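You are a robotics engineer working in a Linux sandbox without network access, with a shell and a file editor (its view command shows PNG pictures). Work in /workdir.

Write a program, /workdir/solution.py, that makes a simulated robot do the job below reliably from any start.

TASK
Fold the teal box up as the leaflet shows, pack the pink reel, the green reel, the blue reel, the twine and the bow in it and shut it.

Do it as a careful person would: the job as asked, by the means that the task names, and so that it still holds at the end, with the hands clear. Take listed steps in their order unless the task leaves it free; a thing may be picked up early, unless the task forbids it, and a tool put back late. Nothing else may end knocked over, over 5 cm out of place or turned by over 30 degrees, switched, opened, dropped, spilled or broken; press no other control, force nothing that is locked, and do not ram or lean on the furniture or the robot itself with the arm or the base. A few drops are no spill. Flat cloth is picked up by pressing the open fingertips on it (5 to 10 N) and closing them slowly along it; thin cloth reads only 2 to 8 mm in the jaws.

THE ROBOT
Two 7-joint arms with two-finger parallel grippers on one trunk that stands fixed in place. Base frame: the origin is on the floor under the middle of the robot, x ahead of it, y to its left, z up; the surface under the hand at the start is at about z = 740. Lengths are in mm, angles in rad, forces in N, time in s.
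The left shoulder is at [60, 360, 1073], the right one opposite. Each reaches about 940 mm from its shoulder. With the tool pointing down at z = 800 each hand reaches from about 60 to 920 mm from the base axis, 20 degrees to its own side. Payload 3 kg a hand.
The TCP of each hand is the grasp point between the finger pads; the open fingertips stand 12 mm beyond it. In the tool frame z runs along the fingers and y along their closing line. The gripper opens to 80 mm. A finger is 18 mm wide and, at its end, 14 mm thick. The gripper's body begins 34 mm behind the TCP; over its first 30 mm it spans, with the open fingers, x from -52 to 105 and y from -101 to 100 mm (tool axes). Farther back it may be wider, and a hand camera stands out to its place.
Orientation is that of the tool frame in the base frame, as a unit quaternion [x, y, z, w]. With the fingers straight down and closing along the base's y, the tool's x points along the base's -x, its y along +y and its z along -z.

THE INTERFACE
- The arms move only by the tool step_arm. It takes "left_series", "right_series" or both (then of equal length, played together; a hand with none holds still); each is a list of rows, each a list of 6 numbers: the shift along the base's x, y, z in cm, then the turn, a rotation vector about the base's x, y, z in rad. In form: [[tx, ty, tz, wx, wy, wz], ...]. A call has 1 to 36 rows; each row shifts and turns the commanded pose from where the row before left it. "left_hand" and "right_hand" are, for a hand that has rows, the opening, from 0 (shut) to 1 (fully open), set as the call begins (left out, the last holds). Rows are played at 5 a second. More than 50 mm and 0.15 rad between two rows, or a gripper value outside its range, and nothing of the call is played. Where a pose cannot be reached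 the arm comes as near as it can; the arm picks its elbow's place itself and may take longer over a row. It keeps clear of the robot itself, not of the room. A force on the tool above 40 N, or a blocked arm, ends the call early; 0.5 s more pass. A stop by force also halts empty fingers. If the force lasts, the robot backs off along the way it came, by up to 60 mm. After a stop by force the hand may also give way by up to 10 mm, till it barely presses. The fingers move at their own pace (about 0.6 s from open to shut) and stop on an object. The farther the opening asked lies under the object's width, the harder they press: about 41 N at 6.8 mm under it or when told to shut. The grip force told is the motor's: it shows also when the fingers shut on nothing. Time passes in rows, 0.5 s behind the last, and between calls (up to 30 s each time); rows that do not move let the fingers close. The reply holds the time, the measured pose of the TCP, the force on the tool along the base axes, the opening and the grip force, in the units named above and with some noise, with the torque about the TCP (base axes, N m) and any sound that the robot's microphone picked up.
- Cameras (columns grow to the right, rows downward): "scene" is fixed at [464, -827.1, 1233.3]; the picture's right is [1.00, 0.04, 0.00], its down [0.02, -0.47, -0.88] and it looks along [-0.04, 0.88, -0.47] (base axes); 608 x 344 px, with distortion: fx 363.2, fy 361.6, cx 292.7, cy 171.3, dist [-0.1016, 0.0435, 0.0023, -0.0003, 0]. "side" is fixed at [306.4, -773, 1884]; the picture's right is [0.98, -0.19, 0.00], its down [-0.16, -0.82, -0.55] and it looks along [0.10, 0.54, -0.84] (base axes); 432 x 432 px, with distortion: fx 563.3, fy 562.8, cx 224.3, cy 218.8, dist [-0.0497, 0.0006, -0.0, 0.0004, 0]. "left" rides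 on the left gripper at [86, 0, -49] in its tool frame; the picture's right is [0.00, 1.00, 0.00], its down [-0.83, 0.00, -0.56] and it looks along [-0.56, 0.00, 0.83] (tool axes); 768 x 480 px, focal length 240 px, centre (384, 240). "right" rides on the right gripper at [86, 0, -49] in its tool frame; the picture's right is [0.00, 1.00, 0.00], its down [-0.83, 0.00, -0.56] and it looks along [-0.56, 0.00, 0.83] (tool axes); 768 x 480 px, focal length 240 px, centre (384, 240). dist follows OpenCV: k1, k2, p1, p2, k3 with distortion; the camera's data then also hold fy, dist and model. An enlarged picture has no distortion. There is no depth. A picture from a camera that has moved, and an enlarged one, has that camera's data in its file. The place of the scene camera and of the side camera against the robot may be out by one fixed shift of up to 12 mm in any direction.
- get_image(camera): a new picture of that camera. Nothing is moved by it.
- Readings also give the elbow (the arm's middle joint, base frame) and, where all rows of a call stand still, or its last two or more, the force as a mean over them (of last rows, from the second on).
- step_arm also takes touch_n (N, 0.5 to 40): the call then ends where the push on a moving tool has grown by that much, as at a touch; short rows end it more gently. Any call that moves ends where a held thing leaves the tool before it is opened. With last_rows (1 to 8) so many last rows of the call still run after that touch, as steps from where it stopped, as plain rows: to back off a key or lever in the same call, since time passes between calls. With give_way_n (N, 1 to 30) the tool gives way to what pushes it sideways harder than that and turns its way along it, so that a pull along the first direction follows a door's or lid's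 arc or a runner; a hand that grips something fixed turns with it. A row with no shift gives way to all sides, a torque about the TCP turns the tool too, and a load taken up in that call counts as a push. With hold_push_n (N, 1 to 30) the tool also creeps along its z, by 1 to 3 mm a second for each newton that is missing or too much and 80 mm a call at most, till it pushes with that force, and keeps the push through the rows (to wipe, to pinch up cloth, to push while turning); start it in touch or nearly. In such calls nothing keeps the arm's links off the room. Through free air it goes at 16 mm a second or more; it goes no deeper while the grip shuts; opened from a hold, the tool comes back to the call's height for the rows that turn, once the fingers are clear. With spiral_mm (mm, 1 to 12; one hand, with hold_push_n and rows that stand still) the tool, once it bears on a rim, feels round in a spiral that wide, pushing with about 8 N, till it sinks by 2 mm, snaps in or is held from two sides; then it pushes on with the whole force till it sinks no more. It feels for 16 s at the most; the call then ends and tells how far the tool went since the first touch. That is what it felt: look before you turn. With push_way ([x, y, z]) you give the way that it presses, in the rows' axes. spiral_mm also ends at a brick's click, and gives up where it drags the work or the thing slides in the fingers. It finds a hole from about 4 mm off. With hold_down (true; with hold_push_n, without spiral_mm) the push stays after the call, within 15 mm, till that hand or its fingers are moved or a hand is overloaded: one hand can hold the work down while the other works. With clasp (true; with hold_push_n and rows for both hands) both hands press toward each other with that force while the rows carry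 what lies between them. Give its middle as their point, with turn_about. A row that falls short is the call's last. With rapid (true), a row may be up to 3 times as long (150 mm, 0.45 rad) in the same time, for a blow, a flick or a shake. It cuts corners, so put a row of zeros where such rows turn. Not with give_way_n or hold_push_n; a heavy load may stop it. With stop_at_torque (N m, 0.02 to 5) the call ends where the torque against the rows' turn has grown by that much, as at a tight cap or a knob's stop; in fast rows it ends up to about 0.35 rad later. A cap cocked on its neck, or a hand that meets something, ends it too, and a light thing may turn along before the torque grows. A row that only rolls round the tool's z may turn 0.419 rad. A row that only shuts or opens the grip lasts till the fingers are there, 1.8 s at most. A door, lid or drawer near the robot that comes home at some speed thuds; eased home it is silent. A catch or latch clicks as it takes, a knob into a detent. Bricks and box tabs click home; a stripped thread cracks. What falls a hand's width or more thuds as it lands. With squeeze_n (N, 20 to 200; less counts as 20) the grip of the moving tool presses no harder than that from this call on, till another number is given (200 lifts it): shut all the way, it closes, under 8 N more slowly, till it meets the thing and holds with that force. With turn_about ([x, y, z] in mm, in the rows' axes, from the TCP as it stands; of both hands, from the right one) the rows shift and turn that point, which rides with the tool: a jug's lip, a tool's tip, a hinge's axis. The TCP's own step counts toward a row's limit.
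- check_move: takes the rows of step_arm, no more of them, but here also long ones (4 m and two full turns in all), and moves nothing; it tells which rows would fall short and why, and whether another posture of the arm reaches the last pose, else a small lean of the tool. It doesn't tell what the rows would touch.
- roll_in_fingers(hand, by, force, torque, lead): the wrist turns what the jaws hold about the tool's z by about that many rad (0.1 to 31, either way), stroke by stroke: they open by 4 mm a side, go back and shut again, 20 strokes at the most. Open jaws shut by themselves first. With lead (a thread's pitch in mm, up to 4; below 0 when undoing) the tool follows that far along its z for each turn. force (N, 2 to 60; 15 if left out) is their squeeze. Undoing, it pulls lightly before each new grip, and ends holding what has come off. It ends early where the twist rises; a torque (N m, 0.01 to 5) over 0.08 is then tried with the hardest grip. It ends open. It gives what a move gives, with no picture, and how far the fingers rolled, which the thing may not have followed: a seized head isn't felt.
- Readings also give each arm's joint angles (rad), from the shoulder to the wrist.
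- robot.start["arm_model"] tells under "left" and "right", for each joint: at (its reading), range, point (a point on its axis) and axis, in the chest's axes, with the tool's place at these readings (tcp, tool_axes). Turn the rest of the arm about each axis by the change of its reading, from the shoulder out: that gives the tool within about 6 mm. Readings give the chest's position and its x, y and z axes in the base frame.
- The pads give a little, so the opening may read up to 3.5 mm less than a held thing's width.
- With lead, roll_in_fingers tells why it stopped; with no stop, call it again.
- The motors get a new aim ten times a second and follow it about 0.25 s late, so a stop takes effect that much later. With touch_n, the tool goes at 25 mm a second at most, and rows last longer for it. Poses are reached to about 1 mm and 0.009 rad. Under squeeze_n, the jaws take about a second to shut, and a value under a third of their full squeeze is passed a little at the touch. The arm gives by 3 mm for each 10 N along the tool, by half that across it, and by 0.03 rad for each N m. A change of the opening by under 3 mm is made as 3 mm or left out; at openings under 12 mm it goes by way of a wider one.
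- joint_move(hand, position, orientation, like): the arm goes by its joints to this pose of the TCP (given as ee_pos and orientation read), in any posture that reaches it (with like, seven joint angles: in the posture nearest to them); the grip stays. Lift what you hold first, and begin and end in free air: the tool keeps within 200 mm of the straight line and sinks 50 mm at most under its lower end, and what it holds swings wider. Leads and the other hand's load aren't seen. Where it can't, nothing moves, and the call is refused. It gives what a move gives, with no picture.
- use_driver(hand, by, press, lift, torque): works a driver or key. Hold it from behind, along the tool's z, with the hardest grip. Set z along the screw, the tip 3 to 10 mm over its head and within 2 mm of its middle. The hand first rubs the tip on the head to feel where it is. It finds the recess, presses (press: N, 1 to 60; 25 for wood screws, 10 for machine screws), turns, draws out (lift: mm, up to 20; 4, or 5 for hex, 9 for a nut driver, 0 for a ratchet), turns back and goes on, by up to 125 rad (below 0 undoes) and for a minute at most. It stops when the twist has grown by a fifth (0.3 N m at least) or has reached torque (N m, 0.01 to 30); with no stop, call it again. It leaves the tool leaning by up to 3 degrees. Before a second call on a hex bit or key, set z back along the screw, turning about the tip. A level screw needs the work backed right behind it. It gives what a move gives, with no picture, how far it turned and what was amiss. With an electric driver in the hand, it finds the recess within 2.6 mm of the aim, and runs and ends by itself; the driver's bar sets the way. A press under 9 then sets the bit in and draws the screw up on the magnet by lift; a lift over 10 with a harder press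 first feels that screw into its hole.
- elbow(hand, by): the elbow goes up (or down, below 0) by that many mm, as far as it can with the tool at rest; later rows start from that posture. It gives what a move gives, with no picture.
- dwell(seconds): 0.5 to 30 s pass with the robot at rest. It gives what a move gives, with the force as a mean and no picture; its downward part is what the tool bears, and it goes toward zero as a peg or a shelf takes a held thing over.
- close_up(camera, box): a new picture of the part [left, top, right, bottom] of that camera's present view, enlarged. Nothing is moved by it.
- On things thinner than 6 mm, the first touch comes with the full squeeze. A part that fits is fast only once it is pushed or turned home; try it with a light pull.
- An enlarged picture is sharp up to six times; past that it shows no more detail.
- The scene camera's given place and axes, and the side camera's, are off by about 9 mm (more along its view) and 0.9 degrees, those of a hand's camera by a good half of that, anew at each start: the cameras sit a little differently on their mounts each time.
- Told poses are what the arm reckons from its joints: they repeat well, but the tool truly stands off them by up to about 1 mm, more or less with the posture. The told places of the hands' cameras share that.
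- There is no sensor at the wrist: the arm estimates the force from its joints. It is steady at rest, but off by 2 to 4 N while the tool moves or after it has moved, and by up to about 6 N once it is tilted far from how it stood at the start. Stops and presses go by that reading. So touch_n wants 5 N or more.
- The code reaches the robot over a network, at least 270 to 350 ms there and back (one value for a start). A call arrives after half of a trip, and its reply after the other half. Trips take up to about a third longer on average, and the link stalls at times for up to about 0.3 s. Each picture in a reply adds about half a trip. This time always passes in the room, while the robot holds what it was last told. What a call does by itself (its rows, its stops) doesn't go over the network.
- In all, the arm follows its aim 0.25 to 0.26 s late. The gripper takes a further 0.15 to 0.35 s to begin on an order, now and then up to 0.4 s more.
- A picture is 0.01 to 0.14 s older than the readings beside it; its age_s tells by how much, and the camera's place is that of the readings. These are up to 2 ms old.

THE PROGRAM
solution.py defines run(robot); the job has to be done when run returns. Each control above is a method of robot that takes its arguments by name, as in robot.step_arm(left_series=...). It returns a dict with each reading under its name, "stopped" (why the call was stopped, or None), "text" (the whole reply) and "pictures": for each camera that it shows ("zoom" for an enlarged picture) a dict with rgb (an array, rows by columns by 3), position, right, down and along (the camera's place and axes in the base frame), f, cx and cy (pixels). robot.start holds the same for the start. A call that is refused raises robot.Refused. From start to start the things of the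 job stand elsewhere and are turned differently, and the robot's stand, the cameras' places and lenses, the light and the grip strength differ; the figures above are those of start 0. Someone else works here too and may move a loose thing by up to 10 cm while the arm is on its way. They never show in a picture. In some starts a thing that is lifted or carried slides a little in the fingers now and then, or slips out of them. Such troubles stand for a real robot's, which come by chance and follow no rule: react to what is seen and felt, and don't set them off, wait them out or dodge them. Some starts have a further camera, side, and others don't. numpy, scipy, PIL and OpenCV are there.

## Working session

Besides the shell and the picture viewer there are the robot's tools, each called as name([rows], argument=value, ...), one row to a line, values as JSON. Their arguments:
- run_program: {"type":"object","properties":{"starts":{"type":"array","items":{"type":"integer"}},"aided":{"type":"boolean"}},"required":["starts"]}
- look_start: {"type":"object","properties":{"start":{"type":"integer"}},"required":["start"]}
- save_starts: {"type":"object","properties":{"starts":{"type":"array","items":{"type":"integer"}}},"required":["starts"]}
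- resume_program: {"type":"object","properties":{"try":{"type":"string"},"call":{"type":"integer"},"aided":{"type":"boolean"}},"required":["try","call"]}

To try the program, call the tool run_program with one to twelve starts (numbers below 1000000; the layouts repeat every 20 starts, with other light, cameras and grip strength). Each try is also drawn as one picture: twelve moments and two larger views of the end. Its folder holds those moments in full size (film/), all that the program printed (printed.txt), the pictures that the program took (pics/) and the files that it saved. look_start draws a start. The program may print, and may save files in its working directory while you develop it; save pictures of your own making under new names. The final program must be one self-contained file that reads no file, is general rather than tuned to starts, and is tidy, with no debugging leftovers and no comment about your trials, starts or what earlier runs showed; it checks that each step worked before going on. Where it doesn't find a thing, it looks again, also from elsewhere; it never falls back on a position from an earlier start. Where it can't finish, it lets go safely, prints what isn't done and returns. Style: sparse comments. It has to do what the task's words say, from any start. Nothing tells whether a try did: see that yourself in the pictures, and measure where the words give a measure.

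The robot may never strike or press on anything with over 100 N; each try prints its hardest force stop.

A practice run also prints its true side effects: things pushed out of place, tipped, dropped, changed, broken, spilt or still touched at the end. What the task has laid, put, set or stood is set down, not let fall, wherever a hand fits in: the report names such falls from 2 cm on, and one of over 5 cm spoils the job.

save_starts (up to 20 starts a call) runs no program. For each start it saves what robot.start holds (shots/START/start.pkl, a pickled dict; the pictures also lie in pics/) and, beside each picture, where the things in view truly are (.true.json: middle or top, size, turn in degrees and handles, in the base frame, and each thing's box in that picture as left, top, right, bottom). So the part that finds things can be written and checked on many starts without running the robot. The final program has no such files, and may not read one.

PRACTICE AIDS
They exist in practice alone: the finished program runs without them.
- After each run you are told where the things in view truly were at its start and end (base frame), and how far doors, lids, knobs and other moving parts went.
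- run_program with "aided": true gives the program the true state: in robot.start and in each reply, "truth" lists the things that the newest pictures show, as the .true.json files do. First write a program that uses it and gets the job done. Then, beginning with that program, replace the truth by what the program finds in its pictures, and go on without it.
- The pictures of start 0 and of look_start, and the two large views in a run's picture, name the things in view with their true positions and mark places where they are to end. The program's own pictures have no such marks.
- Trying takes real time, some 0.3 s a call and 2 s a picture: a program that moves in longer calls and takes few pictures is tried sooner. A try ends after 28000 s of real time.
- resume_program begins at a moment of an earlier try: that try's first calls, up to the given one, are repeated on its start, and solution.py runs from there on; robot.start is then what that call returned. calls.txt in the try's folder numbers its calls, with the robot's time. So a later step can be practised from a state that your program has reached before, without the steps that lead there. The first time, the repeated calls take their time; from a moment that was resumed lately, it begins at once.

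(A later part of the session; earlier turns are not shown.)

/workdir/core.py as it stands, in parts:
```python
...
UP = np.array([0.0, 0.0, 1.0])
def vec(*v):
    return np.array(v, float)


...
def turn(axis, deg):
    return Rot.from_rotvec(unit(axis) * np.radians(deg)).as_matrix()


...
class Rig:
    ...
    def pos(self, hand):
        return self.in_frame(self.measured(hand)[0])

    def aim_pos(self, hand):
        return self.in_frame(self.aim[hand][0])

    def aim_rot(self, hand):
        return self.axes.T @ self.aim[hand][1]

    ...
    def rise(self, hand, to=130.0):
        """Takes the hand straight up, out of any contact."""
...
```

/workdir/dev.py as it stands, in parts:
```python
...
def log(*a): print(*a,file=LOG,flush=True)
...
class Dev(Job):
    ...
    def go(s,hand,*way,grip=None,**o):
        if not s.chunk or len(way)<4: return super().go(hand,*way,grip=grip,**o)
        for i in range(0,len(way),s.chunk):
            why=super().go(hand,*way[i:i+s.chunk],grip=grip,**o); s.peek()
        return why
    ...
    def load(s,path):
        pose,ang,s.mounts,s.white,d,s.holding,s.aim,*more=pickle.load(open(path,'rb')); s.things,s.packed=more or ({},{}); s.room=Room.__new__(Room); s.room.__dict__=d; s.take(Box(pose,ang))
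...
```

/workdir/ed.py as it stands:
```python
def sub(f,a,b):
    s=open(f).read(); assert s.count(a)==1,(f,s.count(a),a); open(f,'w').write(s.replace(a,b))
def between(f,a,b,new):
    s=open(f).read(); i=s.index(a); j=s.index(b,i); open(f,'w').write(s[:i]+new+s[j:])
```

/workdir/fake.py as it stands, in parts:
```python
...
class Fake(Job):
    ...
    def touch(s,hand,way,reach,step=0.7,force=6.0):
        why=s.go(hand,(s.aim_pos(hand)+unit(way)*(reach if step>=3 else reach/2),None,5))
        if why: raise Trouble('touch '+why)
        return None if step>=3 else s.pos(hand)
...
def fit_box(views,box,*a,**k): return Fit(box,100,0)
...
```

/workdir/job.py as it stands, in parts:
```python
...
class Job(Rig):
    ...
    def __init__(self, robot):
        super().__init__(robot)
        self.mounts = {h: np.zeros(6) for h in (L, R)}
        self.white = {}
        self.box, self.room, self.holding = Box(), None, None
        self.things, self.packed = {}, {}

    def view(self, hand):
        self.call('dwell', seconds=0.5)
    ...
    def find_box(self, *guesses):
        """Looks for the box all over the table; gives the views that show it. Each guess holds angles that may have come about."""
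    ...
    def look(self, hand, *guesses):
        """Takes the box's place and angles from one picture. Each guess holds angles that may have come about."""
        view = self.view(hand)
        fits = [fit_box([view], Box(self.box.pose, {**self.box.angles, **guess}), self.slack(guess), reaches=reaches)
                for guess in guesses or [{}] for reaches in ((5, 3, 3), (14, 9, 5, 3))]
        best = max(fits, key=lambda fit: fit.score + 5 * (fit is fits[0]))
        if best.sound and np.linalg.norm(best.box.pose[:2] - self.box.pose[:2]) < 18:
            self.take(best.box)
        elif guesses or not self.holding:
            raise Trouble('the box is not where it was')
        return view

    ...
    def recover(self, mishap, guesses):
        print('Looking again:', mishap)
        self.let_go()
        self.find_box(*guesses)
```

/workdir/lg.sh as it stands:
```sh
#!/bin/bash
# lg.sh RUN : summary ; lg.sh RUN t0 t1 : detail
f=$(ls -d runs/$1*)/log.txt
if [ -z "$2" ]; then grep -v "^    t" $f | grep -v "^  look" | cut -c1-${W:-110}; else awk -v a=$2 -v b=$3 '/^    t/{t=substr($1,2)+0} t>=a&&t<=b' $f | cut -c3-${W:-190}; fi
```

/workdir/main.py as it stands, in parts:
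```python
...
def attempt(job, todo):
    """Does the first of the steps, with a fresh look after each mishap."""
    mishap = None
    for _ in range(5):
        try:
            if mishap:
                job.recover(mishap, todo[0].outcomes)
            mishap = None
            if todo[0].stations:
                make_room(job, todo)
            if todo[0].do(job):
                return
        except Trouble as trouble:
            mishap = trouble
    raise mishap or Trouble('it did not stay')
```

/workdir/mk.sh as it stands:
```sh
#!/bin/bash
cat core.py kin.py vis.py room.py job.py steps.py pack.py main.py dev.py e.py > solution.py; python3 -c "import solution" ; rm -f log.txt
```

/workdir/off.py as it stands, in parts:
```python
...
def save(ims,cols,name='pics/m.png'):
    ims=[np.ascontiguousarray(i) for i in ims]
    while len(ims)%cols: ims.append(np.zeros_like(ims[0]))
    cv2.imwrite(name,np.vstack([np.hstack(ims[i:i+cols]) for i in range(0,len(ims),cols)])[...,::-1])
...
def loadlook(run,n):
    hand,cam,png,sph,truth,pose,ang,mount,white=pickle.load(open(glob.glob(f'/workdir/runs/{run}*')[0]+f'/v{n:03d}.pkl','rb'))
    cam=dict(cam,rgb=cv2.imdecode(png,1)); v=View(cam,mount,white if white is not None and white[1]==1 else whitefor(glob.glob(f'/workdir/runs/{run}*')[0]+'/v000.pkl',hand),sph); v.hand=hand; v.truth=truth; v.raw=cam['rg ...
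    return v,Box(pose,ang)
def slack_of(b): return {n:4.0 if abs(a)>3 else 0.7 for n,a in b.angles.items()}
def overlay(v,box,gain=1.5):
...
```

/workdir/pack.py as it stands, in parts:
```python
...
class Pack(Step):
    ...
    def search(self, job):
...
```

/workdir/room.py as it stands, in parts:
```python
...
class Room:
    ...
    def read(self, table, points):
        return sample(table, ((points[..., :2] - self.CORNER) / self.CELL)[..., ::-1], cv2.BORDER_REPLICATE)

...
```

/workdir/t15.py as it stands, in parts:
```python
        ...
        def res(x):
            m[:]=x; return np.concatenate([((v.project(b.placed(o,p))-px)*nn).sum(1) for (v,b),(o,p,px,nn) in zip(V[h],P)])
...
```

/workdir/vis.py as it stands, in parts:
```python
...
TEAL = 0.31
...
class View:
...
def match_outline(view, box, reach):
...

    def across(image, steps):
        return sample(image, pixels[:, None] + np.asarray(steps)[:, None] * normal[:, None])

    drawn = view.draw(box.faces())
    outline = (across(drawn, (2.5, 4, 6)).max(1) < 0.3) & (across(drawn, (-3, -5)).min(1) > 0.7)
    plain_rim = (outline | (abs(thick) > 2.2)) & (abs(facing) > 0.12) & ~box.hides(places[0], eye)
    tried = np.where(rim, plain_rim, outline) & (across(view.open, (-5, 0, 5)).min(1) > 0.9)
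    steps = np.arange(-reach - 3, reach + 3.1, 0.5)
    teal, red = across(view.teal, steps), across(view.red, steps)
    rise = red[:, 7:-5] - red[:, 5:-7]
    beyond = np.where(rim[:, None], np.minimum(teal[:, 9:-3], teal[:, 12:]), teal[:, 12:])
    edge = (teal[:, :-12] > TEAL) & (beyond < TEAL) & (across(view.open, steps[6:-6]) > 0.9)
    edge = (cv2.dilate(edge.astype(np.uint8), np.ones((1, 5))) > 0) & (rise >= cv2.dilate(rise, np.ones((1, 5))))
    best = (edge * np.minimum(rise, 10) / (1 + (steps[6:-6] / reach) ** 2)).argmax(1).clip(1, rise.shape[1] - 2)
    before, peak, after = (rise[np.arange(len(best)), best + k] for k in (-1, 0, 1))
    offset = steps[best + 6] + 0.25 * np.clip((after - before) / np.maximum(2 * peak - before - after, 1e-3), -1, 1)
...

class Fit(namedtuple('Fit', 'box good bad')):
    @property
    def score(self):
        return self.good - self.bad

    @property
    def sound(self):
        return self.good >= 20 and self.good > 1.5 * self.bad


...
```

```bash
cd /workdir && ./lg.sh 085_start157 768 970 | grep -v " hop " | cut -c1-170
```

```text
  t771 go L[1.1,-78.5,122.2] e[0.2,0.2,-7.8] F[-0.5,-1.3,-1.5] g80 
  t776 transit R[-101.0,299.1,190.0] e[0.2,-0.1,0.0] F[1.4,-1.0,0.0] g0 
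  t782 transit L[15.0,135.2,129.9] e[-0.0,0.2,-0.1] F[1.0,-0.6,0.2] g80 
look v38 l moved[2.3,-0.2,-0.2] err[-1.9,-0.4,-0.8] be+=93/94 be-=92/92 s+=89/88 s-=89/87
  t787 sink L[15.0,135.2,21.9] e[-0.0,0.2,-0.1] F[0.4,-1.2,0.2] g80 
  t790 go L[15.1,135.2,15.1] e[0.0,0.0,0.0] F[0.3,-0.0,1.4] g80 touch
  t793 go L[15.2,135.4,14.8] e[-1.7,0.2,-0.3] F[-0.9,-3.4,22.4] g80 
  t798 transit l[15.2,135.4,14.8] e[-1.7,0.2,-0.3] F[-0.3,-3.8,25.0] g80 R[-54.5,340.6,130.2] e[0.6,0.1,0.2] F[-0.3,-0.3,0.0] g0 
look v39 r moved[0.2,-1.7,-0.1] err[-2.6,1.2,-0.8] be+=93/94 be-=92/92 s+=89/88 s-=89/87
  t802 sink l[15.6,133.8,14.8] e[-1.7,0.2,-0.3] F[-0.2,-3.8,25.2] g80 R[-54.4,340.3,17.3] e[0.7,-0.2,-0.5] F[-0.1,-1.1,0.7] g0 
  t806 go l[15.8,133.5,15.1] e[-1.5,-0.0,0.0] F[0.3,-1.8,2.0] g80 R[-55.1,341.0,15.0] e[0.0,0.0,0.0] F[0.6,-0.0,0.1] g0 stopped in row 12 (right hand): the force on the t
t806 a hand met more force than it should @do/fold_up/grip_edge
  t809 go L[16.3,133.7,189.9] e[0.3,0.1,-0.1] F[-0.1,0.7,0.1] g80 r[-55.1,340.7,14.4] e[-0.0,-0.3,-0.6] F[0.8,-1.4,-0.6] g0 
  t812 go R[-61.6,340.9,189.9] e[0.0,0.3,-0.1] F[0.3,-1.7,-2.3] g0 
  t819 transit L[-369.5,-199.8,349.8] e[0.5,0.2,-0.2] F[-0.4,-2.3,0.2] g80 
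  t829 transit R[-369.9,199.6,350.0] e[0.1,-0.4,0.0] F[0.8,-1.0,0.7] g80 
find v41 moved[-0.4,1.3,-0.1] err[-1.9,-0.0,-0.9] top=82/81 fe+=90/93 inner=97/97 front=89/90 fe-=90/93 s+=89/87
  t843 transit R[-101.4,298.1,189.9] e[-0.5,-0.2,-0.1] F[0.5,-2.0,0.7] g80 
  t849 transit L[15.0,135.1,130.1] e[-0.0,0.1,0.1] F[-1.4,-0.9,0.6] g80 
look v42 l moved[0.2,0.2,0.1] err[-2.1,-0.2,-0.8] be+=93/93 be-=92/92 s+=89/87 s-=89/89
  t854 sink L[15.0,135.4,21.9] e[0.0,0.4,-0.1] F[-1.2,-0.3,0.8] g80 
  t857 go L[15.0,135.3,15.3] e[0.0,0.0,0.0] F[-0.2,-0.1,0.8] g80 touch
  t860 go L[14.9,135.3,15.0] e[-1.9,0.1,-0.3] F[-3.5,-3.5,24.2] g80 
  t866 transit l[15.0,135.3,15.0] e[-1.8,0.1,-0.3] F[-3.6,-3.4,24.0] g80 R[-54.7,340.5,130.3] e[0.4,0.0,0.3] F[-0.7,-1.0,0.0] g0 
look v43 r moved[-0.2,-1.6,0.0] err[-2.3,1.4,-0.8] be+=93/93 be-=92/92 s+=89/87 s-=89/89
  t871 sink l[15.3,133.7,15.0] e[-1.8,0.1,-0.3] F[-3.5,-3.4,24.0] g80 R[-54.9,340.3,17.9] e[0.2,-0.2,0.1] F[1.0,-0.2,0.0] g0 
  t874 go l[15.6,133.9,15.3] e[-1.5,0.3,0.0] F[-1.1,-0.5,1.7] g80 R[-55.5,340.7,14.5] e[0.0,0.0,0.0] F[1.7,-0.9,0.8] g0 stopped in row 12 (right hand): the force on the t
t874 a hand met more force than it should @do/fold_up/grip_edge
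  t877 go L[15.1,133.7,189.1] e[-0.7,-0.2,-0.9] F[-0.9,0.4,0.0] g80 r[-55.5,340.6,14.6] e[0.0,-0.1,0.1] F[0.8,-0.8,-0.1] g0 
  t880 go R[-61.4,340.8,189.5] e[0.6,0.2,-0.5] F[0.2,-0.5,-0.4] g0 
  t887 transit L[-369.6,-199.7,349.4] e[0.4,0.3,-0.6] F[-0.5,0.6,2.0] g80 
  t897 transit R[-370.1,199.8,350.2] e[-0.1,-0.2,0.2] F[-2.1,0.1,-0.1] g80 
find v45 moved[0.4,1.4,-0.2] err[-2.4,-0.1,-1.0] top=82/81 fe+=90/93 inner=97/97 front=89/90 fe-=90/93 s+=89/86 flap=0/6
  t910 transit R[-100.6,297.8,190.1] e[0.2,-0.5,0.1] F[0.7,-1.0,-1.5] g80 
  t917 transit L[14.9,135.0,129.8] e[-0.1,0.0,-0.2] F[0.4,-1.8,1.1] g80 
look v46 l moved[-0.4,0.6,0.2] err[-1.9,-0.6,-0.9] be+=93/93 be-=92/92 s+=89/86 s-=89/91 flap=0/5
  t922 sink L[14.8,135.3,21.9] e[-0.2,0.3,-0.1] F[0.6,-0.2,0.8] g80 
  t925 go L[14.8,135.0,15.1] e[0.0,0.0,0.0] F[0.8,-0.6,0.8] g80 touch
  t928 go L[14.8,135.1,14.9] e[-1.8,0.2,-0.2] F[0.0,-5.1,24.2] g80 
  t933 transit l[14.8,135.1,14.9] e[-1.8,0.2,-0.2] F[-2.6,-3.9,23.4] g80 R[-54.6,340.5,130.6] e[0.5,-0.0,0.6] F[-0.1,-0.1,-0.9] g0 
look v47 r moved[-0.5,-2.0,0.0] err[-2.9,1.2,-0.8] be+=93/93 be-=92/92 flap=0/4 s+=89/86 s-=89/91
  t938 sink l[15.0,133.1,14.9] e[-1.7,0.2,-0.2] F[-2.4,-3.7,23.8] g80 R[-54.9,340.2,17.9] e[0.2,-0.3,0.1] F[0.9,-2.0,1.3] g0 
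  t942 go l[15.0,133.1,14.9] e[-1.7,0.2,-0.2] F[-2.5,-3.9,23.7] g80 R[-55.2,340.5,14.4] e[0.0,0.0,0.0] F[0.2,-0.7,0.6] g0 touch
  t944 go l[15.0,133.1,14.9] e[-1.7,0.2,-0.2] F[-2.7,-3.5,23.3] g80 R[-55.0,339.3,16.1] e[0.1,-0.2,0.2] F[-0.2,-1.3,-1.5] g0 
  t948 go l[15.0,133.1,14.9] e[-1.7,0.2,-0.2] F[-2.5,-3.8,23.7] g80 R[-54.4,332.6,15.9] e[0.0,0.0,0.0] F[-0.4,0.2,0.0] g0 touch
  t949 go l[15.0,133.1,14.9] e[-1.7,0.2,-0.2] F[-2.6,-3.4,23.3] g80 R[-55.2,333.2,14.9] e[-0.8,-0.4,-0.2] F[-0.5,-0.5,0.3] g0 
  t951 go l[15.0,133.1,14.9] e[-1.7,0.2,-0.2] F[-2.2,-4.1,23.5] g80 R[-55.1,331.5,15.1] e[-0.6,2.9,0.0] F[-1.0,8.7,0.7] g0 
  t957 go l[15.3,132.5,14.9] e[-1.5,-0.3,-0.2] F[-1.2,-5.6,24.2] g80 R[-55.5,315.3,44.8] e[-1.0,2.1,0.6] F[-0.6,6.6,3.8] g0 
  t959 go l[15.3,132.5,14.9] e[-1.5,-0.3,-0.2] F[-1.9,-5.0,22.7] g80 R[-54.9,337.3,19.4] e[-0.4,-0.3,-0.7] F[-1.6,-0.4,-0.1] g0 
  t964 go l[15.3,132.5,14.9] e[-1.5,-0.3,-0.2] F[-1.4,-5.4,24.1] g80 R[-54.8,289.1,41.9] e[-0.4,0.6,-0.4] F[0.2,3.2,-2.1] g0 
  t966 go l[15.3,132.5,14.9] e[-1.5,-0.3,-0.2] F[-1.4,-5.6,24.0] g80 R[-55.5,317.4,39.7] e[-1.1,-0.6,-0.1] F[-0.9,-1.1,0.0] g0 
  t968 go l[15.3,132.5,14.9] e[-1.5,-0.3,-0.2] F[-1.3,-5.2,24.2] g80 R[-55.1,317.5,129.6] e[-0.7,-0.5,-0.4] F[-0.2,-1.2,-0.1] g0 
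look v48 r moved[-0.3,1.3,0.2] err[-2.6,1.0,-0.7] be+=93/93 be-=92/92 flap=50/50 s+=89/86 s-=89/91
EP 8 the far wing t969 [380.2,68.4,165.3]
LIDE [380.2,68.4,165.3] [380.0,60.0,170.0]
```

```bash
cd /workdir && cat > t23.py <<'E'
exec(open('off.py').read())
ims=[]
for run,n in (('085_start157',55),('085_start157',56),('085_start157',38),('085_start157',39)):
    v,b=loadlook(run,n)
    for reaches in ((5,3,3),(14,9,5,3)):
        f=fit_box([v],b,slack_of(b),reaches=reaches); print(n,f.good,f.bad,f.box.pose-b.pose)
    ims.append(overlay(v,f.box,1.3))
save(ims,2)
E
python3 t23.py; grep -n -B3 "^! t1666" runs/085_start159/log.txt | cut -c1-200
```

```text
55 89 64 [-0.53  0.39 -0.05]
55 87 63 [-3.45  0.78  0.13]
56 190 87 [ 2.42  0.8  -0.22]
56 251 20 [ 6.83 -0.36 -1.  ]
38 211 33 [ 2.3  -0.22 -0.21]
38 216 32 [ 2.29 -0.25 -0.21]
39 63 35 [ 0.22 -1.71 -0.07]
39 64 34 [ 0.26 -1.69 -0.08]
544-    t1662 hop l 3.0s sw36 e[0.1,0.6,-0.1] q[0.3,0.9,0.9,1.7,-0.8,1.0,0.0] 
545-    t1665 transit L[87.8,0.6,129.8] e[0.3,0.6,-0.2] F[0.2,-0.8,1.7] g34 
546-  look v87 l moved[0.0,0.0,0.0] err[0.1,-0.4,-0.5] flap=50/52 s+=89/89 be+=93/94 fe+=90/94 top=82/81 inner=98/97 front=89/90 back=26/27 lid=5/3
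547:! t1666 the box is not where it was @make_room/slide/slide
```

View /workdir/pics/m.png

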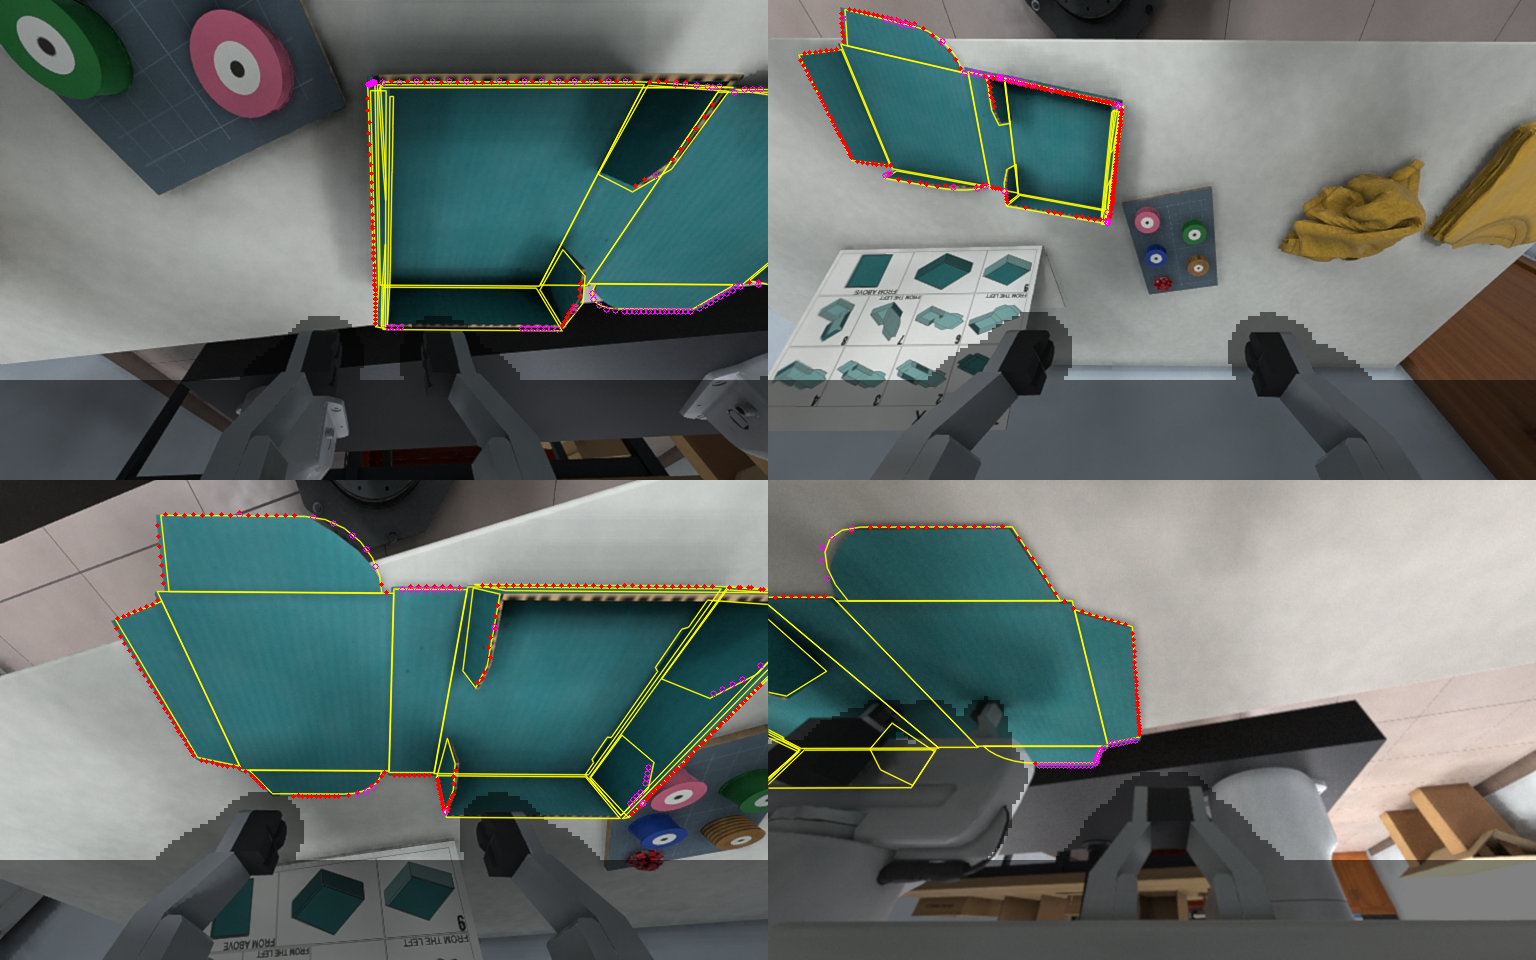

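```bash
cd /workdir && cat > t24.py <<'E'
# regression of plain looks: prints share of confirmed points and pose error
exec(open('off.py').read())
import re,os
from multiprocessing import Pool
SHORT={'right side':('side',1),'left side':('side',-1),'right front ear':('front ear',1),'left front ear':('front ear',-1),'right back ear':('back ear',1),'left back ear':('back ear',-1),'front wall':'front','wall top':'top','inner wall':'inner','back wall':'back','lid':'lid','right lid wing':('wing',1),'left lid wing':('wing',-1),'lid flap':'flap'}
def one(a):
    run,n=a
    v,b=loadlook(run,n)
    T=[t for t in v.truth or [] if t['name']=='teal box']
    if not T: return None
    for t in v.truth:
        k=SHORT.get(t['name'][9:])
        if k and 'now' in t and abs(t['now']-b.angles[k])>9: return None
    fs=[fit_box([v],b,slack_of(b),reaches=r) for r in ((5,3,3),(14,9,5,3))]
    f=max(fs,key=lambda f:f.score+5*(f is fs[0])); t=T[0]
    e=turn(UP,t['yaw'])[:2,:2].T@(f.box.pose[:2]-t['centre'][:2])
    return run,n,f.good,f.bad,*e,(f.box.pose[2]-t['yaw']+180)%360-180
if __name__=='__main__':
    jobs=[]
    for d in sorted(glob.glob('runs/085_*')+glob.glob('runs/079_start13[0126]')):
        jobs+=[(d[5:],int(n)) for n in re.findall(r'look v(\d+) [lr] ',open(d+'/log.txt').read())]
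    with Pool(2) as p: res=[r for r in p.map(one,jobs) if r]
    pickle.dump(res,open(sys.argv[1],'wb'))
    A=np.array([r[2:] for r in res],float); print(len(A),'rms',np.sqrt((A[:,2:]**2).mean(0)),'max',abs(A[:,2:]).max(0))
    for r in sorted(res,key=lambda r:r[2]/(r[3]+1))[:14]: print(r[:4],np.round(r[4:],1))
E
OMP_NUM_THREADS=1 timeout 570 python3 t24.py a.pkl
```

```text
401 rms [1.28 1.3  0.37] max [6.27 4.31 1.  ]
('079_start136', 28, np.int64(55), np.int64(65)) [-0.2 -0.2 -0.1]
('085_start159', 28, np.int64(63), np.int64(69)) [ 0.1  1.1 -0.4]
('085_start154', 29, np.int64(65), np.int64(67)) [ 0.2  1.3 -0.6]
('085_start157', 58, np.int64(78), np.int64(76)) [-1.   0.4 -0.6]
('085_start142', 22, np.int64(57), np.int64(53)) [-0.3 -0.1 -0.6]
('085_start150', 22, np.int64(63), np.int64(56)) [-1.8 -0.4  0.2]
('085_start141', 29, np.int64(60), np.int64(53)) [-0.3  1.7  0.2]
('085_start157', 25, np.int64(71), np.int64(57)) [ 0.8  0.2 -0.6]
('085_start157', 67, np.int64(85), np.int64(68)) [ 5.   0.8 -0.5]
('079_start131', 22, np.int64(71), np.int64(55)) [0.4 0.1 0.3]
('085_start157', 64, np.int64(89), np.int64(68)) [ 4.9  0.4 -0.4]
('085_start143', 22, np.int64(71), np.int64(53)) [ 0.7  0.3 -0.6]
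('085_start157', 61, np.int64(83), np.int64(62)) [ 0.5  0.4 -0.5]
('079_start130', 22, np.int64(71), np.int64(51)) [1.2 1.9 0.5]
```

```bash
cd /workdir && cat > t23.py <<'E'
exec(open('off.py').read())
ims=[]
for run,n in (('079_start136',28),('085_start159',87),('085_start157',67),('085_start142',22)):
    v,b=loadlook(run,n)
    f=fit_box([v],b,slack_of(b),reaches=(5,3,3)); print(n,f.good,f.bad,f.box.pose-b.pose)
    ims.append(overlay(v,f.box,1.3))
    if n==67: print(v.rgb[350:370,500:520].mean((0,1)),v.rgb[200:220,450:470].mean((0,1)),v.rgb[300:310,450:470].mean((0,1)))
save(ims,2)
E
python3 t23.py
```

```text
28 38 72 [-0.21 -1.1   0.48]
87 83 88 [ 0.97 -0.5  -0.02]
67 79 70 [-2.59 -0.12  0.52]
[60.51 59.93 62.  ] [42.09 87.18 89.44] [ 8.19 31.58 32.51]
22 53 55 [ 0.32 -0.87 -0.17]
```

View /workdir/pics/m.png

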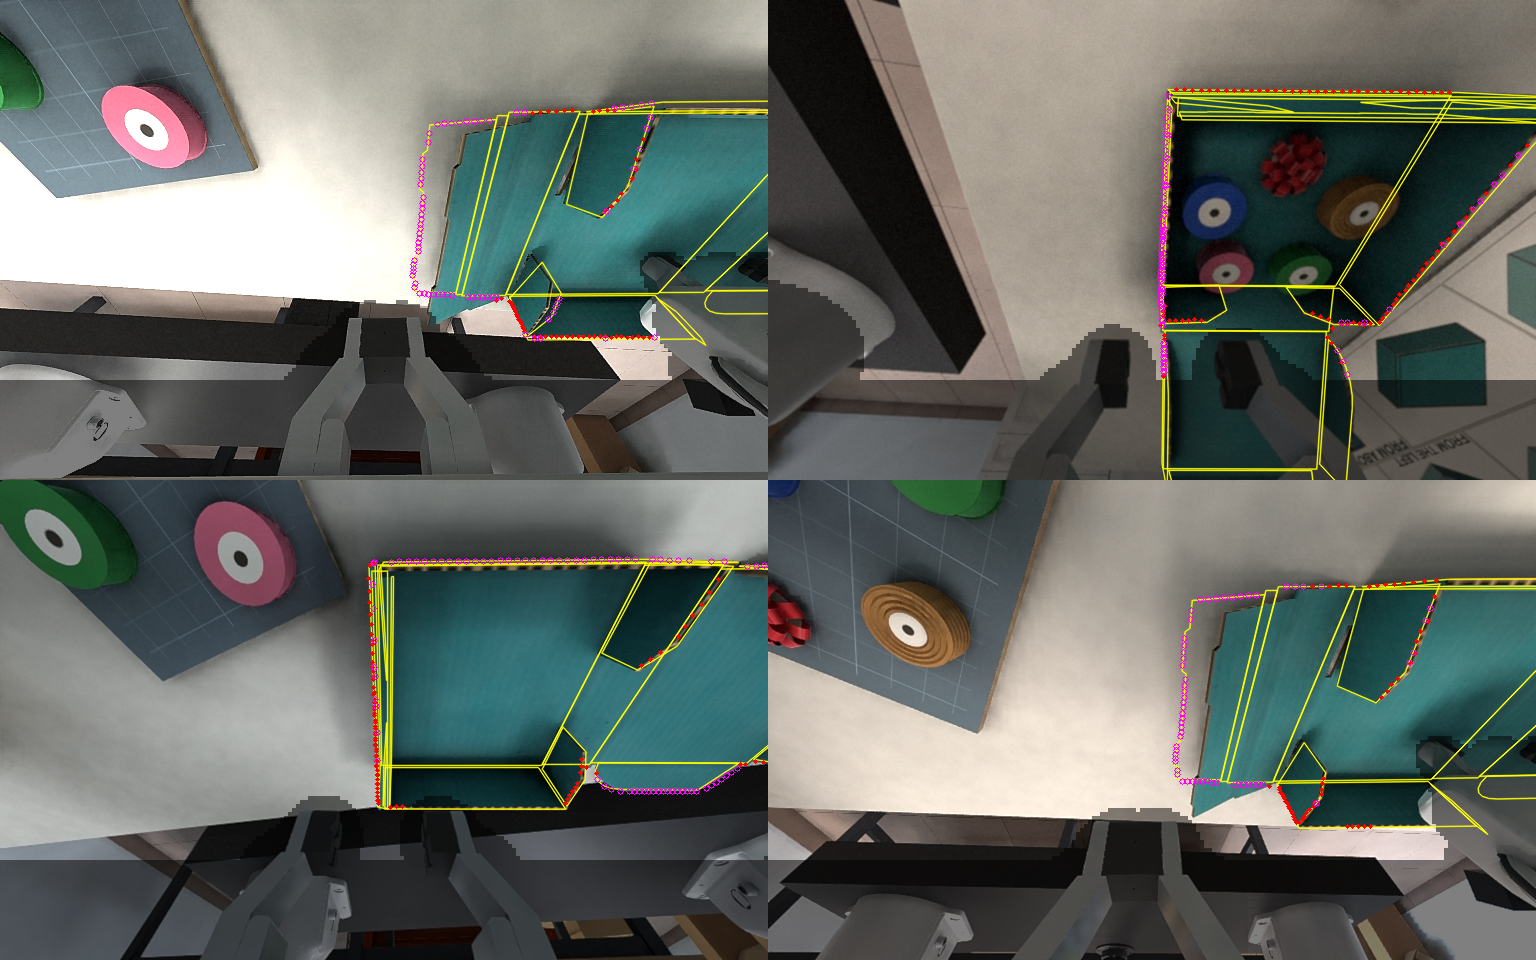

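```bash
cd /workdir && python3 - <<'E'
from ed import *
sub('vis.py',"""    steps = np.arange(-reach - 3""","""    tried &= (across(view.red, (4, 7)).max(1) > 55) | (across(view.teal, (4, 7)).max(1) > TEAL)  # no edge shows against black
    steps = np.arange(-reach - 3""")
sub('vis.py',"""class Fit(namedtuple('Fit', 'box good bad')):
    @property
    def score(self):
        return self.good - self.bad

    @property
    def sound(self):
        return self.good >= 20 and self.good > 1.5 * self.bad
""","""Fit = namedtuple('Fit', 'box good bad')
""")
sub('job.py',"key=lambda fit: fit.score + 5 * (fit is fits[0]))","key=lambda fit: fit.good - fit.bad + 5 * (fit is fits[0]))")
sub('job.py',"        if best.sound and np.linalg","        sound = best.good >= max(20, (0.7 if self.found_anew else 1.5) * best.bad)\n        if sound and np.linalg")
sub('job.py',"        self.things, self.packed = {}, {}\n","        self.things, self.packed = {}, {}\n        self.found_anew = False\n")
sub('job.py',"        self.find_box(*guesses)\n","        self.find_box(*guesses)\n        self.found_anew = True\n")
sub('main.py',"    mishap = None\n    for _ in range(5):","    mishap, job.found_anew = None, False\n    for _ in range(5):")
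E
grep -n "\.score\|\.sound" *.py | grep -v "^solution\|^t[0-9]"; OMP_NUM_THREADS=1 timeout 570 python3 t24.py b.pkl
```

```text
multiprocessing.pool.RemoteTraceback: 
"""
Traceback (most recent call last):
  File "/workdir/t24.py", line 15, in one
    f=max(fs,key=lambda f:f.score+5*(f is fs[0])); t=T[0]
  File "/workdir/t24.py", line 15, in <lambda>
    f=max(fs,key=lambda f:f.score+5*(f is fs[0])); t=T[0]
                          ^^^^^^^
AttributeError: 'Fit' object has no attribute 'score'
"""

The above exception was the direct cause of the following exception:

Traceback (most recent call last):
  File "/workdir/t24.py", line 22, in <module>
    with Pool(2) as p: res=[r for r in p.map(one,jobs) if r]
                                       ~~~~~^^^^^^^^^^
AttributeError: 'Fit' object has no attribute 'score'
```

```bash
cd /workdir && ./lg.sh 085_start150 945 962; awk '$2>950 && $2<962' runs/085_start150/calls.txt; grep "^STEP [89]" runs/085_start150/log.txt; ./lg.sh 085_start141 330 345 | cut -c1-330;  awk '$2>795 && $2<807' runs/085_start157/calls.txt
```

```text
  t946 go L[-0.2,145.7,17.4] e[-4.2,1.7,-0.4] F[-3.3,3.9,23.8] g70 
  t949 hop r 2.9s sw35 e[0.4,-0.5,0.0] q[-1.6,0.6,1.7,2.8,-1.1,0.7,-0.6] 
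  t951 transit l[-0.2,145.7,17.4] e[-4.2,1.7,-0.4] F[-3.1,3.5,23.7] g70 R[140.7,247.7,130.1] e[0.3,-0.3,0.1] F[-0.5,1.6,0.7] g0 
look v46 r moved[-0.5,-0.8,0.2] err[1.8,-2.1,0.5] be+=93/94 be-=94/94 w-=95/94 flap=50/50 s+=89/87 s-=89/87
  t956 sink l[-0.0,144.9,17.4] e[-4.1,1.7,-0.4] F[-2.9,3.3,23.8] g70 R[140.8,248.2,16.0] e[0.4,0.2,0.0] F[0.3,-0.6,2.0] g0 
  t960 go l[-0.3,144.7,17.9] e[-4.4,1.5,0.1] F[-0.3,0.7,1.3] g70 R[140.5,248.6,12.4] e[0.0,0.0,0.0] F[-0.3,-0.9,0.2] g10 stopped in row 15 (right hand): the force on the tool passed its li
t960 a hand met more force than it should @do/fold_up/grip_edge
423 951.2 s step_arm
424 952.5 s dwell
425 952.9 s get_image
426 956.0 s step_arm
427 959.8 s step_arm
STEP 8 the far wing t788 [492.6,-9.7,175.4]
STEP 9 the near wing t864 [492.8,-11.0,174.6]
  t332 go l[32.6,-60.3,14.9] e[-0.5,2.9,-0.2] F[3.2,-0.4,23.3] g62 R[-123.6,58.5,45.0] e[-0.1,-0.1,-0.3] F[-0.5,-0.1,1.9] g0 
  t335 go l[32.6,-60.3,14.9] e[-0.5,2.9,-0.2] F[2.9,-0.5,23.3] g62 R[-123.0,58.6,129.8] e[0.5,0.1,-0.2] F[-0.6,-0.5,0.5] g0 
look v17 r moved[-1.4,-0.7,-1.0] err[-2.9,0.1,0.8] s+=86/82 fe+=-34/-35 be-=-33/-33 s-=85/86 fe-=-33/-33
EP 2 the near front ear t336 [554.9,-259.4,174.8]
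  t338 go L[31.5,-60.9,15.1] e[0.0,0.0,0.0] F[-0.6,0.8,-0.2] g61 stopped in row 2 (left hand): the force on the tool passed its limit at 40 N (the readings are from after the stop); the co
  t340 go L[31.7,-61.4,129.8] e[0.2,-0.5,-0.2] F[0.4,-0.5,-0.7] g61 
  t342 hop l 1.5s sw35 e[0.3,0.0,0.2] q[0.3,0.9,0.8,1.3,-0.7,1.2,-0.5] 
  t343 transit L[0.3,-80.1,190.0] e[0.3,-0.1,0.0] F[0.4,0.7,-0.2] g61 
366 796.5 s joint_move
367 797.6 s step_arm
368 799.0 s dwell
369 799.2 s get_image
370 802.4 s step_arm
371 805.6 s step_arm
```

```bash
cd /workdir && sed -i 's/f.score+5/f.good-f.bad+5/' t24.py && cat > e.py <<'E'
import re
def main(g):
    aim=dict(g.aim); g.load('/workdir/runs/085_start150/state_9.pkl'); g.aim=aim; g.holding=None
    g.rise(L)
    p0=g.pos(R); r0=g.aim_rot(R); rng=np.random.default_rng(0); res={}
    for k in range(24):
        for name,step,force,grip,lean in (('now',0.4,6,0,0),('f5',0.4,5,0,0),('open',0.4,6,4,0),('lean',0.4,6,0,3),('fast',1.0,6,0,0)):
            p=p0+vec(*rng.uniform(0,4,2),0); rot=turn((0,1,0),lean)@r0
            g.go(R,(g.aim_pos(R)+3*UP,None,3),(p,rot,3),grip=grip,rest=2)
            try:
                z=g.touch(R,-UP,13,step=step,force=force); z=round(z[2],1)
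            except Overload:
                z=re.search(r'limit at (\d+)',g.last['stopped'])[1]+'N'
            res.setdefault(name,[]).append(z)
    for n,v in res.items(): print(n,[x for x in v if isinstance(x,str)],np.round([np.mean([x for x in v if not isinstance(x,str)]),np.std([x for x in v if not isinstance(x,str)])],2))
E
./mk.sh
```

```text
(no output)
```

resume_program(try="085_start150", call=426, aided=true)

```text
start 150: the program ran to its end; ended at 1525 s after 243 calls; force stops 18, the hardest at 67 N; side effects: none; picture: runs/086_start150/film.png
truly, at the start (base frame, mm): teal box middle [490.0, -217.0, 741.0], turned 161.0 degrees; pink reel middle [460.0, 268.0, 757.0], turned -143.0 degrees; teal box inside top [490.0, -219.0, 743.0], turned 161.0 degrees; green reel middle [549.0, 282.0, 757.0], turned -143.0 degrees; blue reel middle [510.0, 201.0, 757.0], turned -143.0 degrees; twine middle [600.0, 215.0, 757.0], turned -143.0 degrees; bow middle [561.0, 134.0, 757.0], turned -143.0 degrees; gift wrap work board middle [542.0, 225.0, 744.0], turned -143.0 degrees; teal box front wall middle [524.0, -117.0, 741.0], turned to -0.0 degrees (shut 90.0, open 0.0); teal box wall top middle [532.0, -92.0, 741.0], turned to -0.0 degrees (shut 90.0, open 0.0); teal box left side middle [595.0, -252.0, 741.0], turned to 0.0 degrees (shut 90.0, open 0.0); teal box inner wall middle [541.0, -67.0, 741.0], turned to 0.0 degrees (shut 90.0, open 0.0); teal box left front ear middle [629.0, -150.0, 741.0], turned to -0.0 degrees (shut 90.0, open 0.0); yellow t-shirt middle [602.0, 509.0, 770.0], its own corners (two of the hem, then the upper outer ends) [[571.0, 496.0, 751.0], [596.0, 492.0, 741.0], [661.0, 424.0, 741.0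], [578.0, 609.0, 742.0]], the middle of its top edge [647.0, 526.0, 742.0], 22% lying open; teal box right side middle [386.0, -182.0, 741.0], turned to 0.0 degrees (shut 90.0, open 0.0); teal box right front ear middle [420.0, -80.0, 741.0], turned to -0.0 degrees (shut 90.0, open 0.0)
truly, at the end (base frame, mm): teal box middle [530.0, -18.0, 741.0], turned -179.0 degrees; pink reel middle [460.0, 268.0, 757.0], turned -143.0 degrees; teal box inside top [530.0, -19.0, 743.0], turned -179.0 degrees; green reel middle [549.0, 282.0, 757.0], turned -143.0 degrees; blue reel middle [510.0, 201.0, 757.0], turned -143.0 degrees; twine middle [600.0, 215.0, 757.0], turned -143.0 degrees; bow middle [561.0, 134.0, 757.0], turned -143.0 degrees; teal box right back ear middle [470.0, -95.0, 765.0], turned to 93.3 degrees (shut 90.0, open 0.0); teal box left back ear middle [591.0, -93.0, 765.0], turned to 94.0 degrees (shut 90.0, open 0.0); teal box back wall middle [531.0, -123.0, 741.0], turned to 0.0 degrees (shut 90.0, open 0.0); teal box right lid wing middle [433.0, -228.0, 742.0], turned to 0.1 degrees (shut 90.0, open 0.0); teal box lid middle [533.0, -223.0, 741.0], turned to -0.0 degrees (shut 90.0, open 0.0); teal box left lid wing middle [613.0, -225.0, 760.0], turned to 94.7 degrees (shut 90.0, open 0.0); teal box right side middle [443.0, -19.0, 765.0], turned to 88.8 degrees (shut 90.0, open 0.0); teal box lid flap middle [534.0, -311.0, 756.0], turned to 50.5 degrees (shut 90.0, open 0.0); teal box left side middle [617.0, -16.0, 765.0], turned to 88.8 degrees (shut 90.0, open 0.0)
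truly, parts that move: teal box front wall turns from 90 (shut) to 0 (open) degrees: -0 at the start, -0 to 90.7 on the way, 89.4 at the end; teal box wall top turns from 90 (shut) to 0 (open) degrees: -0 at the start, -0 to 98.4 on the way, 81.5 at the end; teal box left side turns from 90 (shut) to 0 (open) degrees: 0 at the start, 0 to 159 on the way, 88.8 at the end; teal box inner wall turns from 90 (shut) to 0 (open) degrees: 0 at the start, 0 to 108.2 on the way, 97.5 at the end; teal box left front ear turns from 90 (shut) to 0 (open) degrees: -0 at the start, -70.3 to 170 on the way, 89.6 at the end; teal box right side turns from 90 (shut) to 0 (open) degrees: 0 at the start, 0 to 158.9 on the way, 88.8 at the end; teal box right front ear turns from 90 (shut) to 0 (open) degrees: -0 at the start, -70.7 to 167.1 on the way, 89.6 at the end; teal box left back ear turns from 90 (shut) to 0 (open) degrees: 0 at the start, -70.2 to 172 on the way, 94 at the end
now ['40N', '40N', '40N', '40N', '40N', '40N', '40N'] [12.38  0.11]
f5 ['52N', '40N', '40N', '40N', '67N'] [12.31  0.13]
open ['64N', '40N', '40N'] [12.32  0.12]
lean [] [12.99  0.1 ]
fast ['40N', '40N', '40N'] [12.34  0.13]
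DONE t1525
```

```bash
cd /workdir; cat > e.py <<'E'
import re
def main(g):
    aim=dict(g.aim); near=g.last['time']>900
    g.load('/workdir/runs/085_start150/state_9.pkl' if near else '/workdir/runs/085_start157/state_7.pkl'); g.aim=aim; g.holding=None
    g.rise(L)
    p0=g.pos(R); r0=g.aim_rot(R); rng=np.random.default_rng(0); res={}
    V=((3,0),(-3,0),(0,3),(0,-3),(3,3)) if near else ((0,0),(3,0),(-3,0))
    for k in range(24):
        for a,b in V:
            p=p0+vec(*rng.uniform(0,4,2),1); rot=r0@turn((1,0,0),a)@turn((0,1,0),b)
            g.go(R,(g.aim_pos(R)+3*UP,None,3),(p,rot,3),grip=0,rest=2)
            try:
                z=g.touch(R,-UP,13,step=0.4); z=round(z[2],1)
            except Overload:
                z=re.search(r'limit at (\d+)',g.last['stopped'])[1]+'N'
            res.setdefault((a,b),[]).append(z)
    for n,v in res.items(): print(n,[x for x in v if isinstance(x,str)],np.round([np.mean([x for x in v if not isinstance(x,str)]),np.std([x for x in v if not isinstance(x,str)])],2))
E
./mk.sh
```

```text
(no output)
```

resume_program(try="085_start150", call=426)

```text
start 150: the program ran to its end; ended at 1581 s after 243 calls; force stops 3, the hardest at 49 N; side effects: none; picture: runs/087_start150/film.png
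truly, at the start (base frame, mm): teal box middle [490.0, -217.0, 741.0], turned 161.0 degrees; pink reel middle [460.0, 268.0, 757.0], turned -143.0 degrees; teal box inside top [490.0, -219.0, 743.0], turned 161.0 degrees; green reel middle [549.0, 282.0, 757.0], turned -143.0 degrees; blue reel middle [510.0, 201.0, 757.0], turned -143.0 degrees; twine middle [600.0, 215.0, 757.0], turned -143.0 degrees; bow middle [561.0, 134.0, 757.0], turned -143.0 degrees; gift wrap work board middle [542.0, 225.0, 744.0], turned -143.0 degrees; teal box front wall middle [524.0, -117.0, 741.0], turned to -0.0 degrees (shut 90.0, open 0.0); teal box wall top middle [532.0, -92.0, 741.0], turned to -0.0 degrees (shut 90.0, open 0.0); teal box left side middle [595.0, -252.0, 741.0], turned to 0.0 degrees (shut 90.0, open 0.0); teal box inner wall middle [541.0, -67.0, 741.0], turned to 0.0 degrees (shut 90.0, open 0.0); teal box left front ear middle [629.0, -150.0, 741.0], turned to -0.0 degrees (shut 90.0, open 0.0); yellow t-shirt middle [602.0, 509.0, 770.0], its own corners (two of the hem, then the upper outer ends) [[571.0, 496.0, 751.0], [596.0, 492.0, 741.0], [661.0, 424.0, 741.0], [578.0, 609.0, 742.0]], the middle of its top edge [647.0, 526.0, 742.0], 22% lying open; teal box right side middle [386.0, -182.0, 741.0], turned to 0.0 degrees (shut 90.0, open 0.0); teal box right front ear middle [420.0, -80.0, 741.0], turned to -0.0 degrees (shut 90.0, open 0.0)
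truly, at the end (base frame, mm): teal box middle [529.0, -18.0, 741.0], turned -180.0 degrees; pink reel middle [460.0, 268.0, 757.0], turned -143.0 degrees; teal box inside top [529.0, -20.0, 743.0], turned -180.0 degrees; green reel middle [549.0, 282.0, 757.0], turned -143.0 degrees; blue reel middle [510.0, 201.0, 757.0], turned -143.0 degrees; twine middle [600.0, 215.0, 757.0], turned -143.0 degrees; bow middle [561.0, 134.0, 757.0], turned -143.0 degrees; teal box right back ear middle [469.0, -96.0, 765.0], turned to 93.3 degrees (shut 90.0, open 0.0); teal box left back ear middle [590.0, -94.0, 765.0], turned to 94.0 degrees (shut 90.0, open 0.0); teal box back wall middle [529.0, -124.0, 741.0], turned to -0.0 degrees (shut 90.0, open 0.0); teal box right lid wing middle [430.0, -227.0, 742.0], turned to 0.1 degrees (shut 90.0, open 0.0); teal box lid middle [530.0, -224.0, 741.0], turned to 0.0 degrees (shut 90.0, open 0.0); teal box left lid wing middle [610.0, -226.0, 760.0], turned to 94.7 degrees (shut 90.0, open 0.0); teal box lid flap middle [530.0, -312.0, 756.0], turned to 50.5 degrees (shut 90.0, open 0.0); teal box right side middle [442.0, -19.0, 765.0], turned to 88.8 degrees (shut 90.0, open 0.0); teal box left side middle [616.0, -18.0, 765.0], turned to 88.8 degrees (shut 90.0, open 0.0)
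truly, parts that move: teal box front wall turns from 90 (shut) to 0 (open) degrees: -0 at the start, -0 to -0 on the way, -0 at the end; teal box wall top turns from 90 (shut) to 0 (open) degrees: -0 at the start, -0 to 81.5 on the way, 81.5 at the end; teal box left side turns from 90 (shut) to 0 (open) degrees: 0 at the start, 0 to 88.8 on the way, 88.8 at the end; teal box inner wall turns from 90 (shut) to 0 (open) degrees: 0 at the start, 0 to 97.5 on the way, 97.5 at the end; teal box left front ear turns from 90 (shut) to 0 (open) degrees: -0 at the start, -0 to -0 on the way, -0 at the end; teal box right side turns from 90 (shut) to 0 (open) degrees: 0 at the start, 0 to 88.8 on the way, 88.8 at the end; teal box right front ear turns from 90 (shut) to 0 (open) degrees: -0 at the start, -0 to -0 on the way, -0 at the end; teal box back wall turns from 90 (shut) to 0 (open) degrees: -0 at the start, -0 to -0 on the way, -0 at the end
(3, 0) [] [13.06  0.1 ]
(-3, 0) [] [13.04  0.12]
(0, 3) ['40N', '40N'] [12.74  0.11]
(0, -3) ['49N'] [12.74  0.1 ]
(3, 3) [] [13.44  0.11]
DONE t1581
```

resume_program(try="085_start157", call=370)

```text
start 157: the program ran to its end; ended at 1156 s after 147 calls; force stops 7, the hardest at 59 N; side effects: none; picture: runs/088_start157/film.png
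truly, at the start (base frame, mm): teal box middle [420.0, -117.0, 741.0], turned 176.0 degrees; pink reel middle [501.0, 191.0, 757.0], turned -78.0 degrees; teal box inside top [419.0, -119.0, 743.0], turned 176.0 degrees; green reel middle [526.0, 278.0, 757.0], turned -78.0 degrees; blue reel middle [583.0, 208.0, 757.0], turned -78.0 degrees; twine middle [608.0, 295.0, 757.0], turned -78.0 degrees; bow middle [665.0, 225.0, 757.0], turned -78.0 degrees; teal box left front ear middle [537.0, -18.0, 741.0], turned to -0.0 degrees (shut 90.0, open 0.0); teal box front wall middle [427.0, -12.0, 741.0], turned to -0.0 degrees (shut 90.0, open 0.0); teal box left side middle [529.0, -125.0, 741.0], turned to 0.0 degrees (shut 90.0, open 0.0); teal box wall top middle [429.0, 15.0, 741.0], turned to -0.0 degrees (shut 90.0, open 0.0); teal box inner wall middle [430.0, 41.0, 741.0], turned to 0.0 degrees (shut 90.0, open 0.0); teal box right front ear middle [317.0, -3.0, 741.0], turned to -0.0 degrees (shut 90.0, open 0.0); teal box left back ear middle [522.0, -229.0, 741.0], turned to 0.0 degrees (shut 90.0, open 0.0); box leaflet middle [674.0, -229.0, 873.0], turned -88.0 degrees; teal box back wall middle [412.0, -222.0, 741.0], turned to -0.0 degrees (shut 90.0, open 0.0)
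truly, at the end (base frame, mm): teal box middle [378.0, 69.0, 742.0], turned 165.0 degrees; pink reel middle [501.0, 191.0, 757.0], turned -78.0 degrees; teal box inside top [378.0, 67.0, 743.0], turned 165.0 degrees; green reel middle [526.0, 278.0, 757.0], turned -78.0 degrees; blue reel middle [583.0, 208.0, 757.0], turned -78.0 degrees; twine middle [608.0, 295.0, 757.0], turned -78.0 degrees; bow middle [665.0, 225.0, 757.0], turned -78.0 degrees; teal box right back ear middle [301.0, 10.0, 765.0], turned to 93.4 degrees (shut 90.0, open 0.0); teal box left back ear middle [418.0, -21.0, 765.0], turned to 92.5 degrees (shut 90.0, open 0.0); teal box back wall middle [352.0, -33.0, 742.0], turned to -0.0 degrees (shut 90.0, open 0.0); teal box lid flap middle [303.0, -222.0, 742.0], turned to 0.0 degrees (shut 90.0, open 0.0); teal box lid middle [327.0, -130.0, 741.0], turned to 0.0 degrees (shut 90.0, open 0.0); teal box right lid wing middle [229.0, -108.0, 742.0], turned to 0.1 degrees (shut 90.0, open 0.0); teal box right side middle [294.0, 91.0, 765.0], turned to 88.9 degrees (shut 90.0, open 0.0); teal box left lid wing middle [423.0, -158.0, 742.0], turned to 0.1 degrees (shut 90.0, open 0.0); teal box left side middle [463.0, 47.0, 765.0], turned to 88.9 degrees (shut 90.0, open 0.0)
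truly, parts that move: teal box left front ear turns from 90 (shut) to 0 (open) degrees: -0 at the start, -74.6 to 170.7 on the way, 89.6 at the end; teal box front wall turns from 90 (shut) to 0 (open) degrees: -0 at the start, -0 to 90.8 on the way, 89.4 at the end; teal box left side turns from 90 (shut) to 0 (open) degrees: 0 at the start, 0 to 160 on the way, 88.9 at the end; teal box wall top turns from 90 (shut) to 0 (open) degrees: -0 at the start, -0 to 98.3 on the way, 82.2 at the end; teal box inner wall turns from 90 (shut) to 0 (open) degrees: 0 at the start, -0.4 to 105.8 on the way, 96.9 at the end; teal box right front ear turns from 90 (shut) to 0 (open) degrees: -0 at the start, -72.7 to 170.6 on the way, 89.6 at the end; teal box left back ear turns from 90 (shut) to 0 (open) degrees: 0 at the start, -74.5 to 170.5 on the way, 92.5 at the end; teal box back wall turns from 90 (shut) to 0 (open) degrees: -0 at the start, -0.4 to 0.1 on the way, -0 at the end
(0, 0) ['40N', '51N', '59N', '40N', '47N', '58N', '45N'] [14.26  0.1 ]
(3, 0) [] [14.93  0.11]
(-3, 0) [] [14.91  0.1 ]
DONE t1156
```

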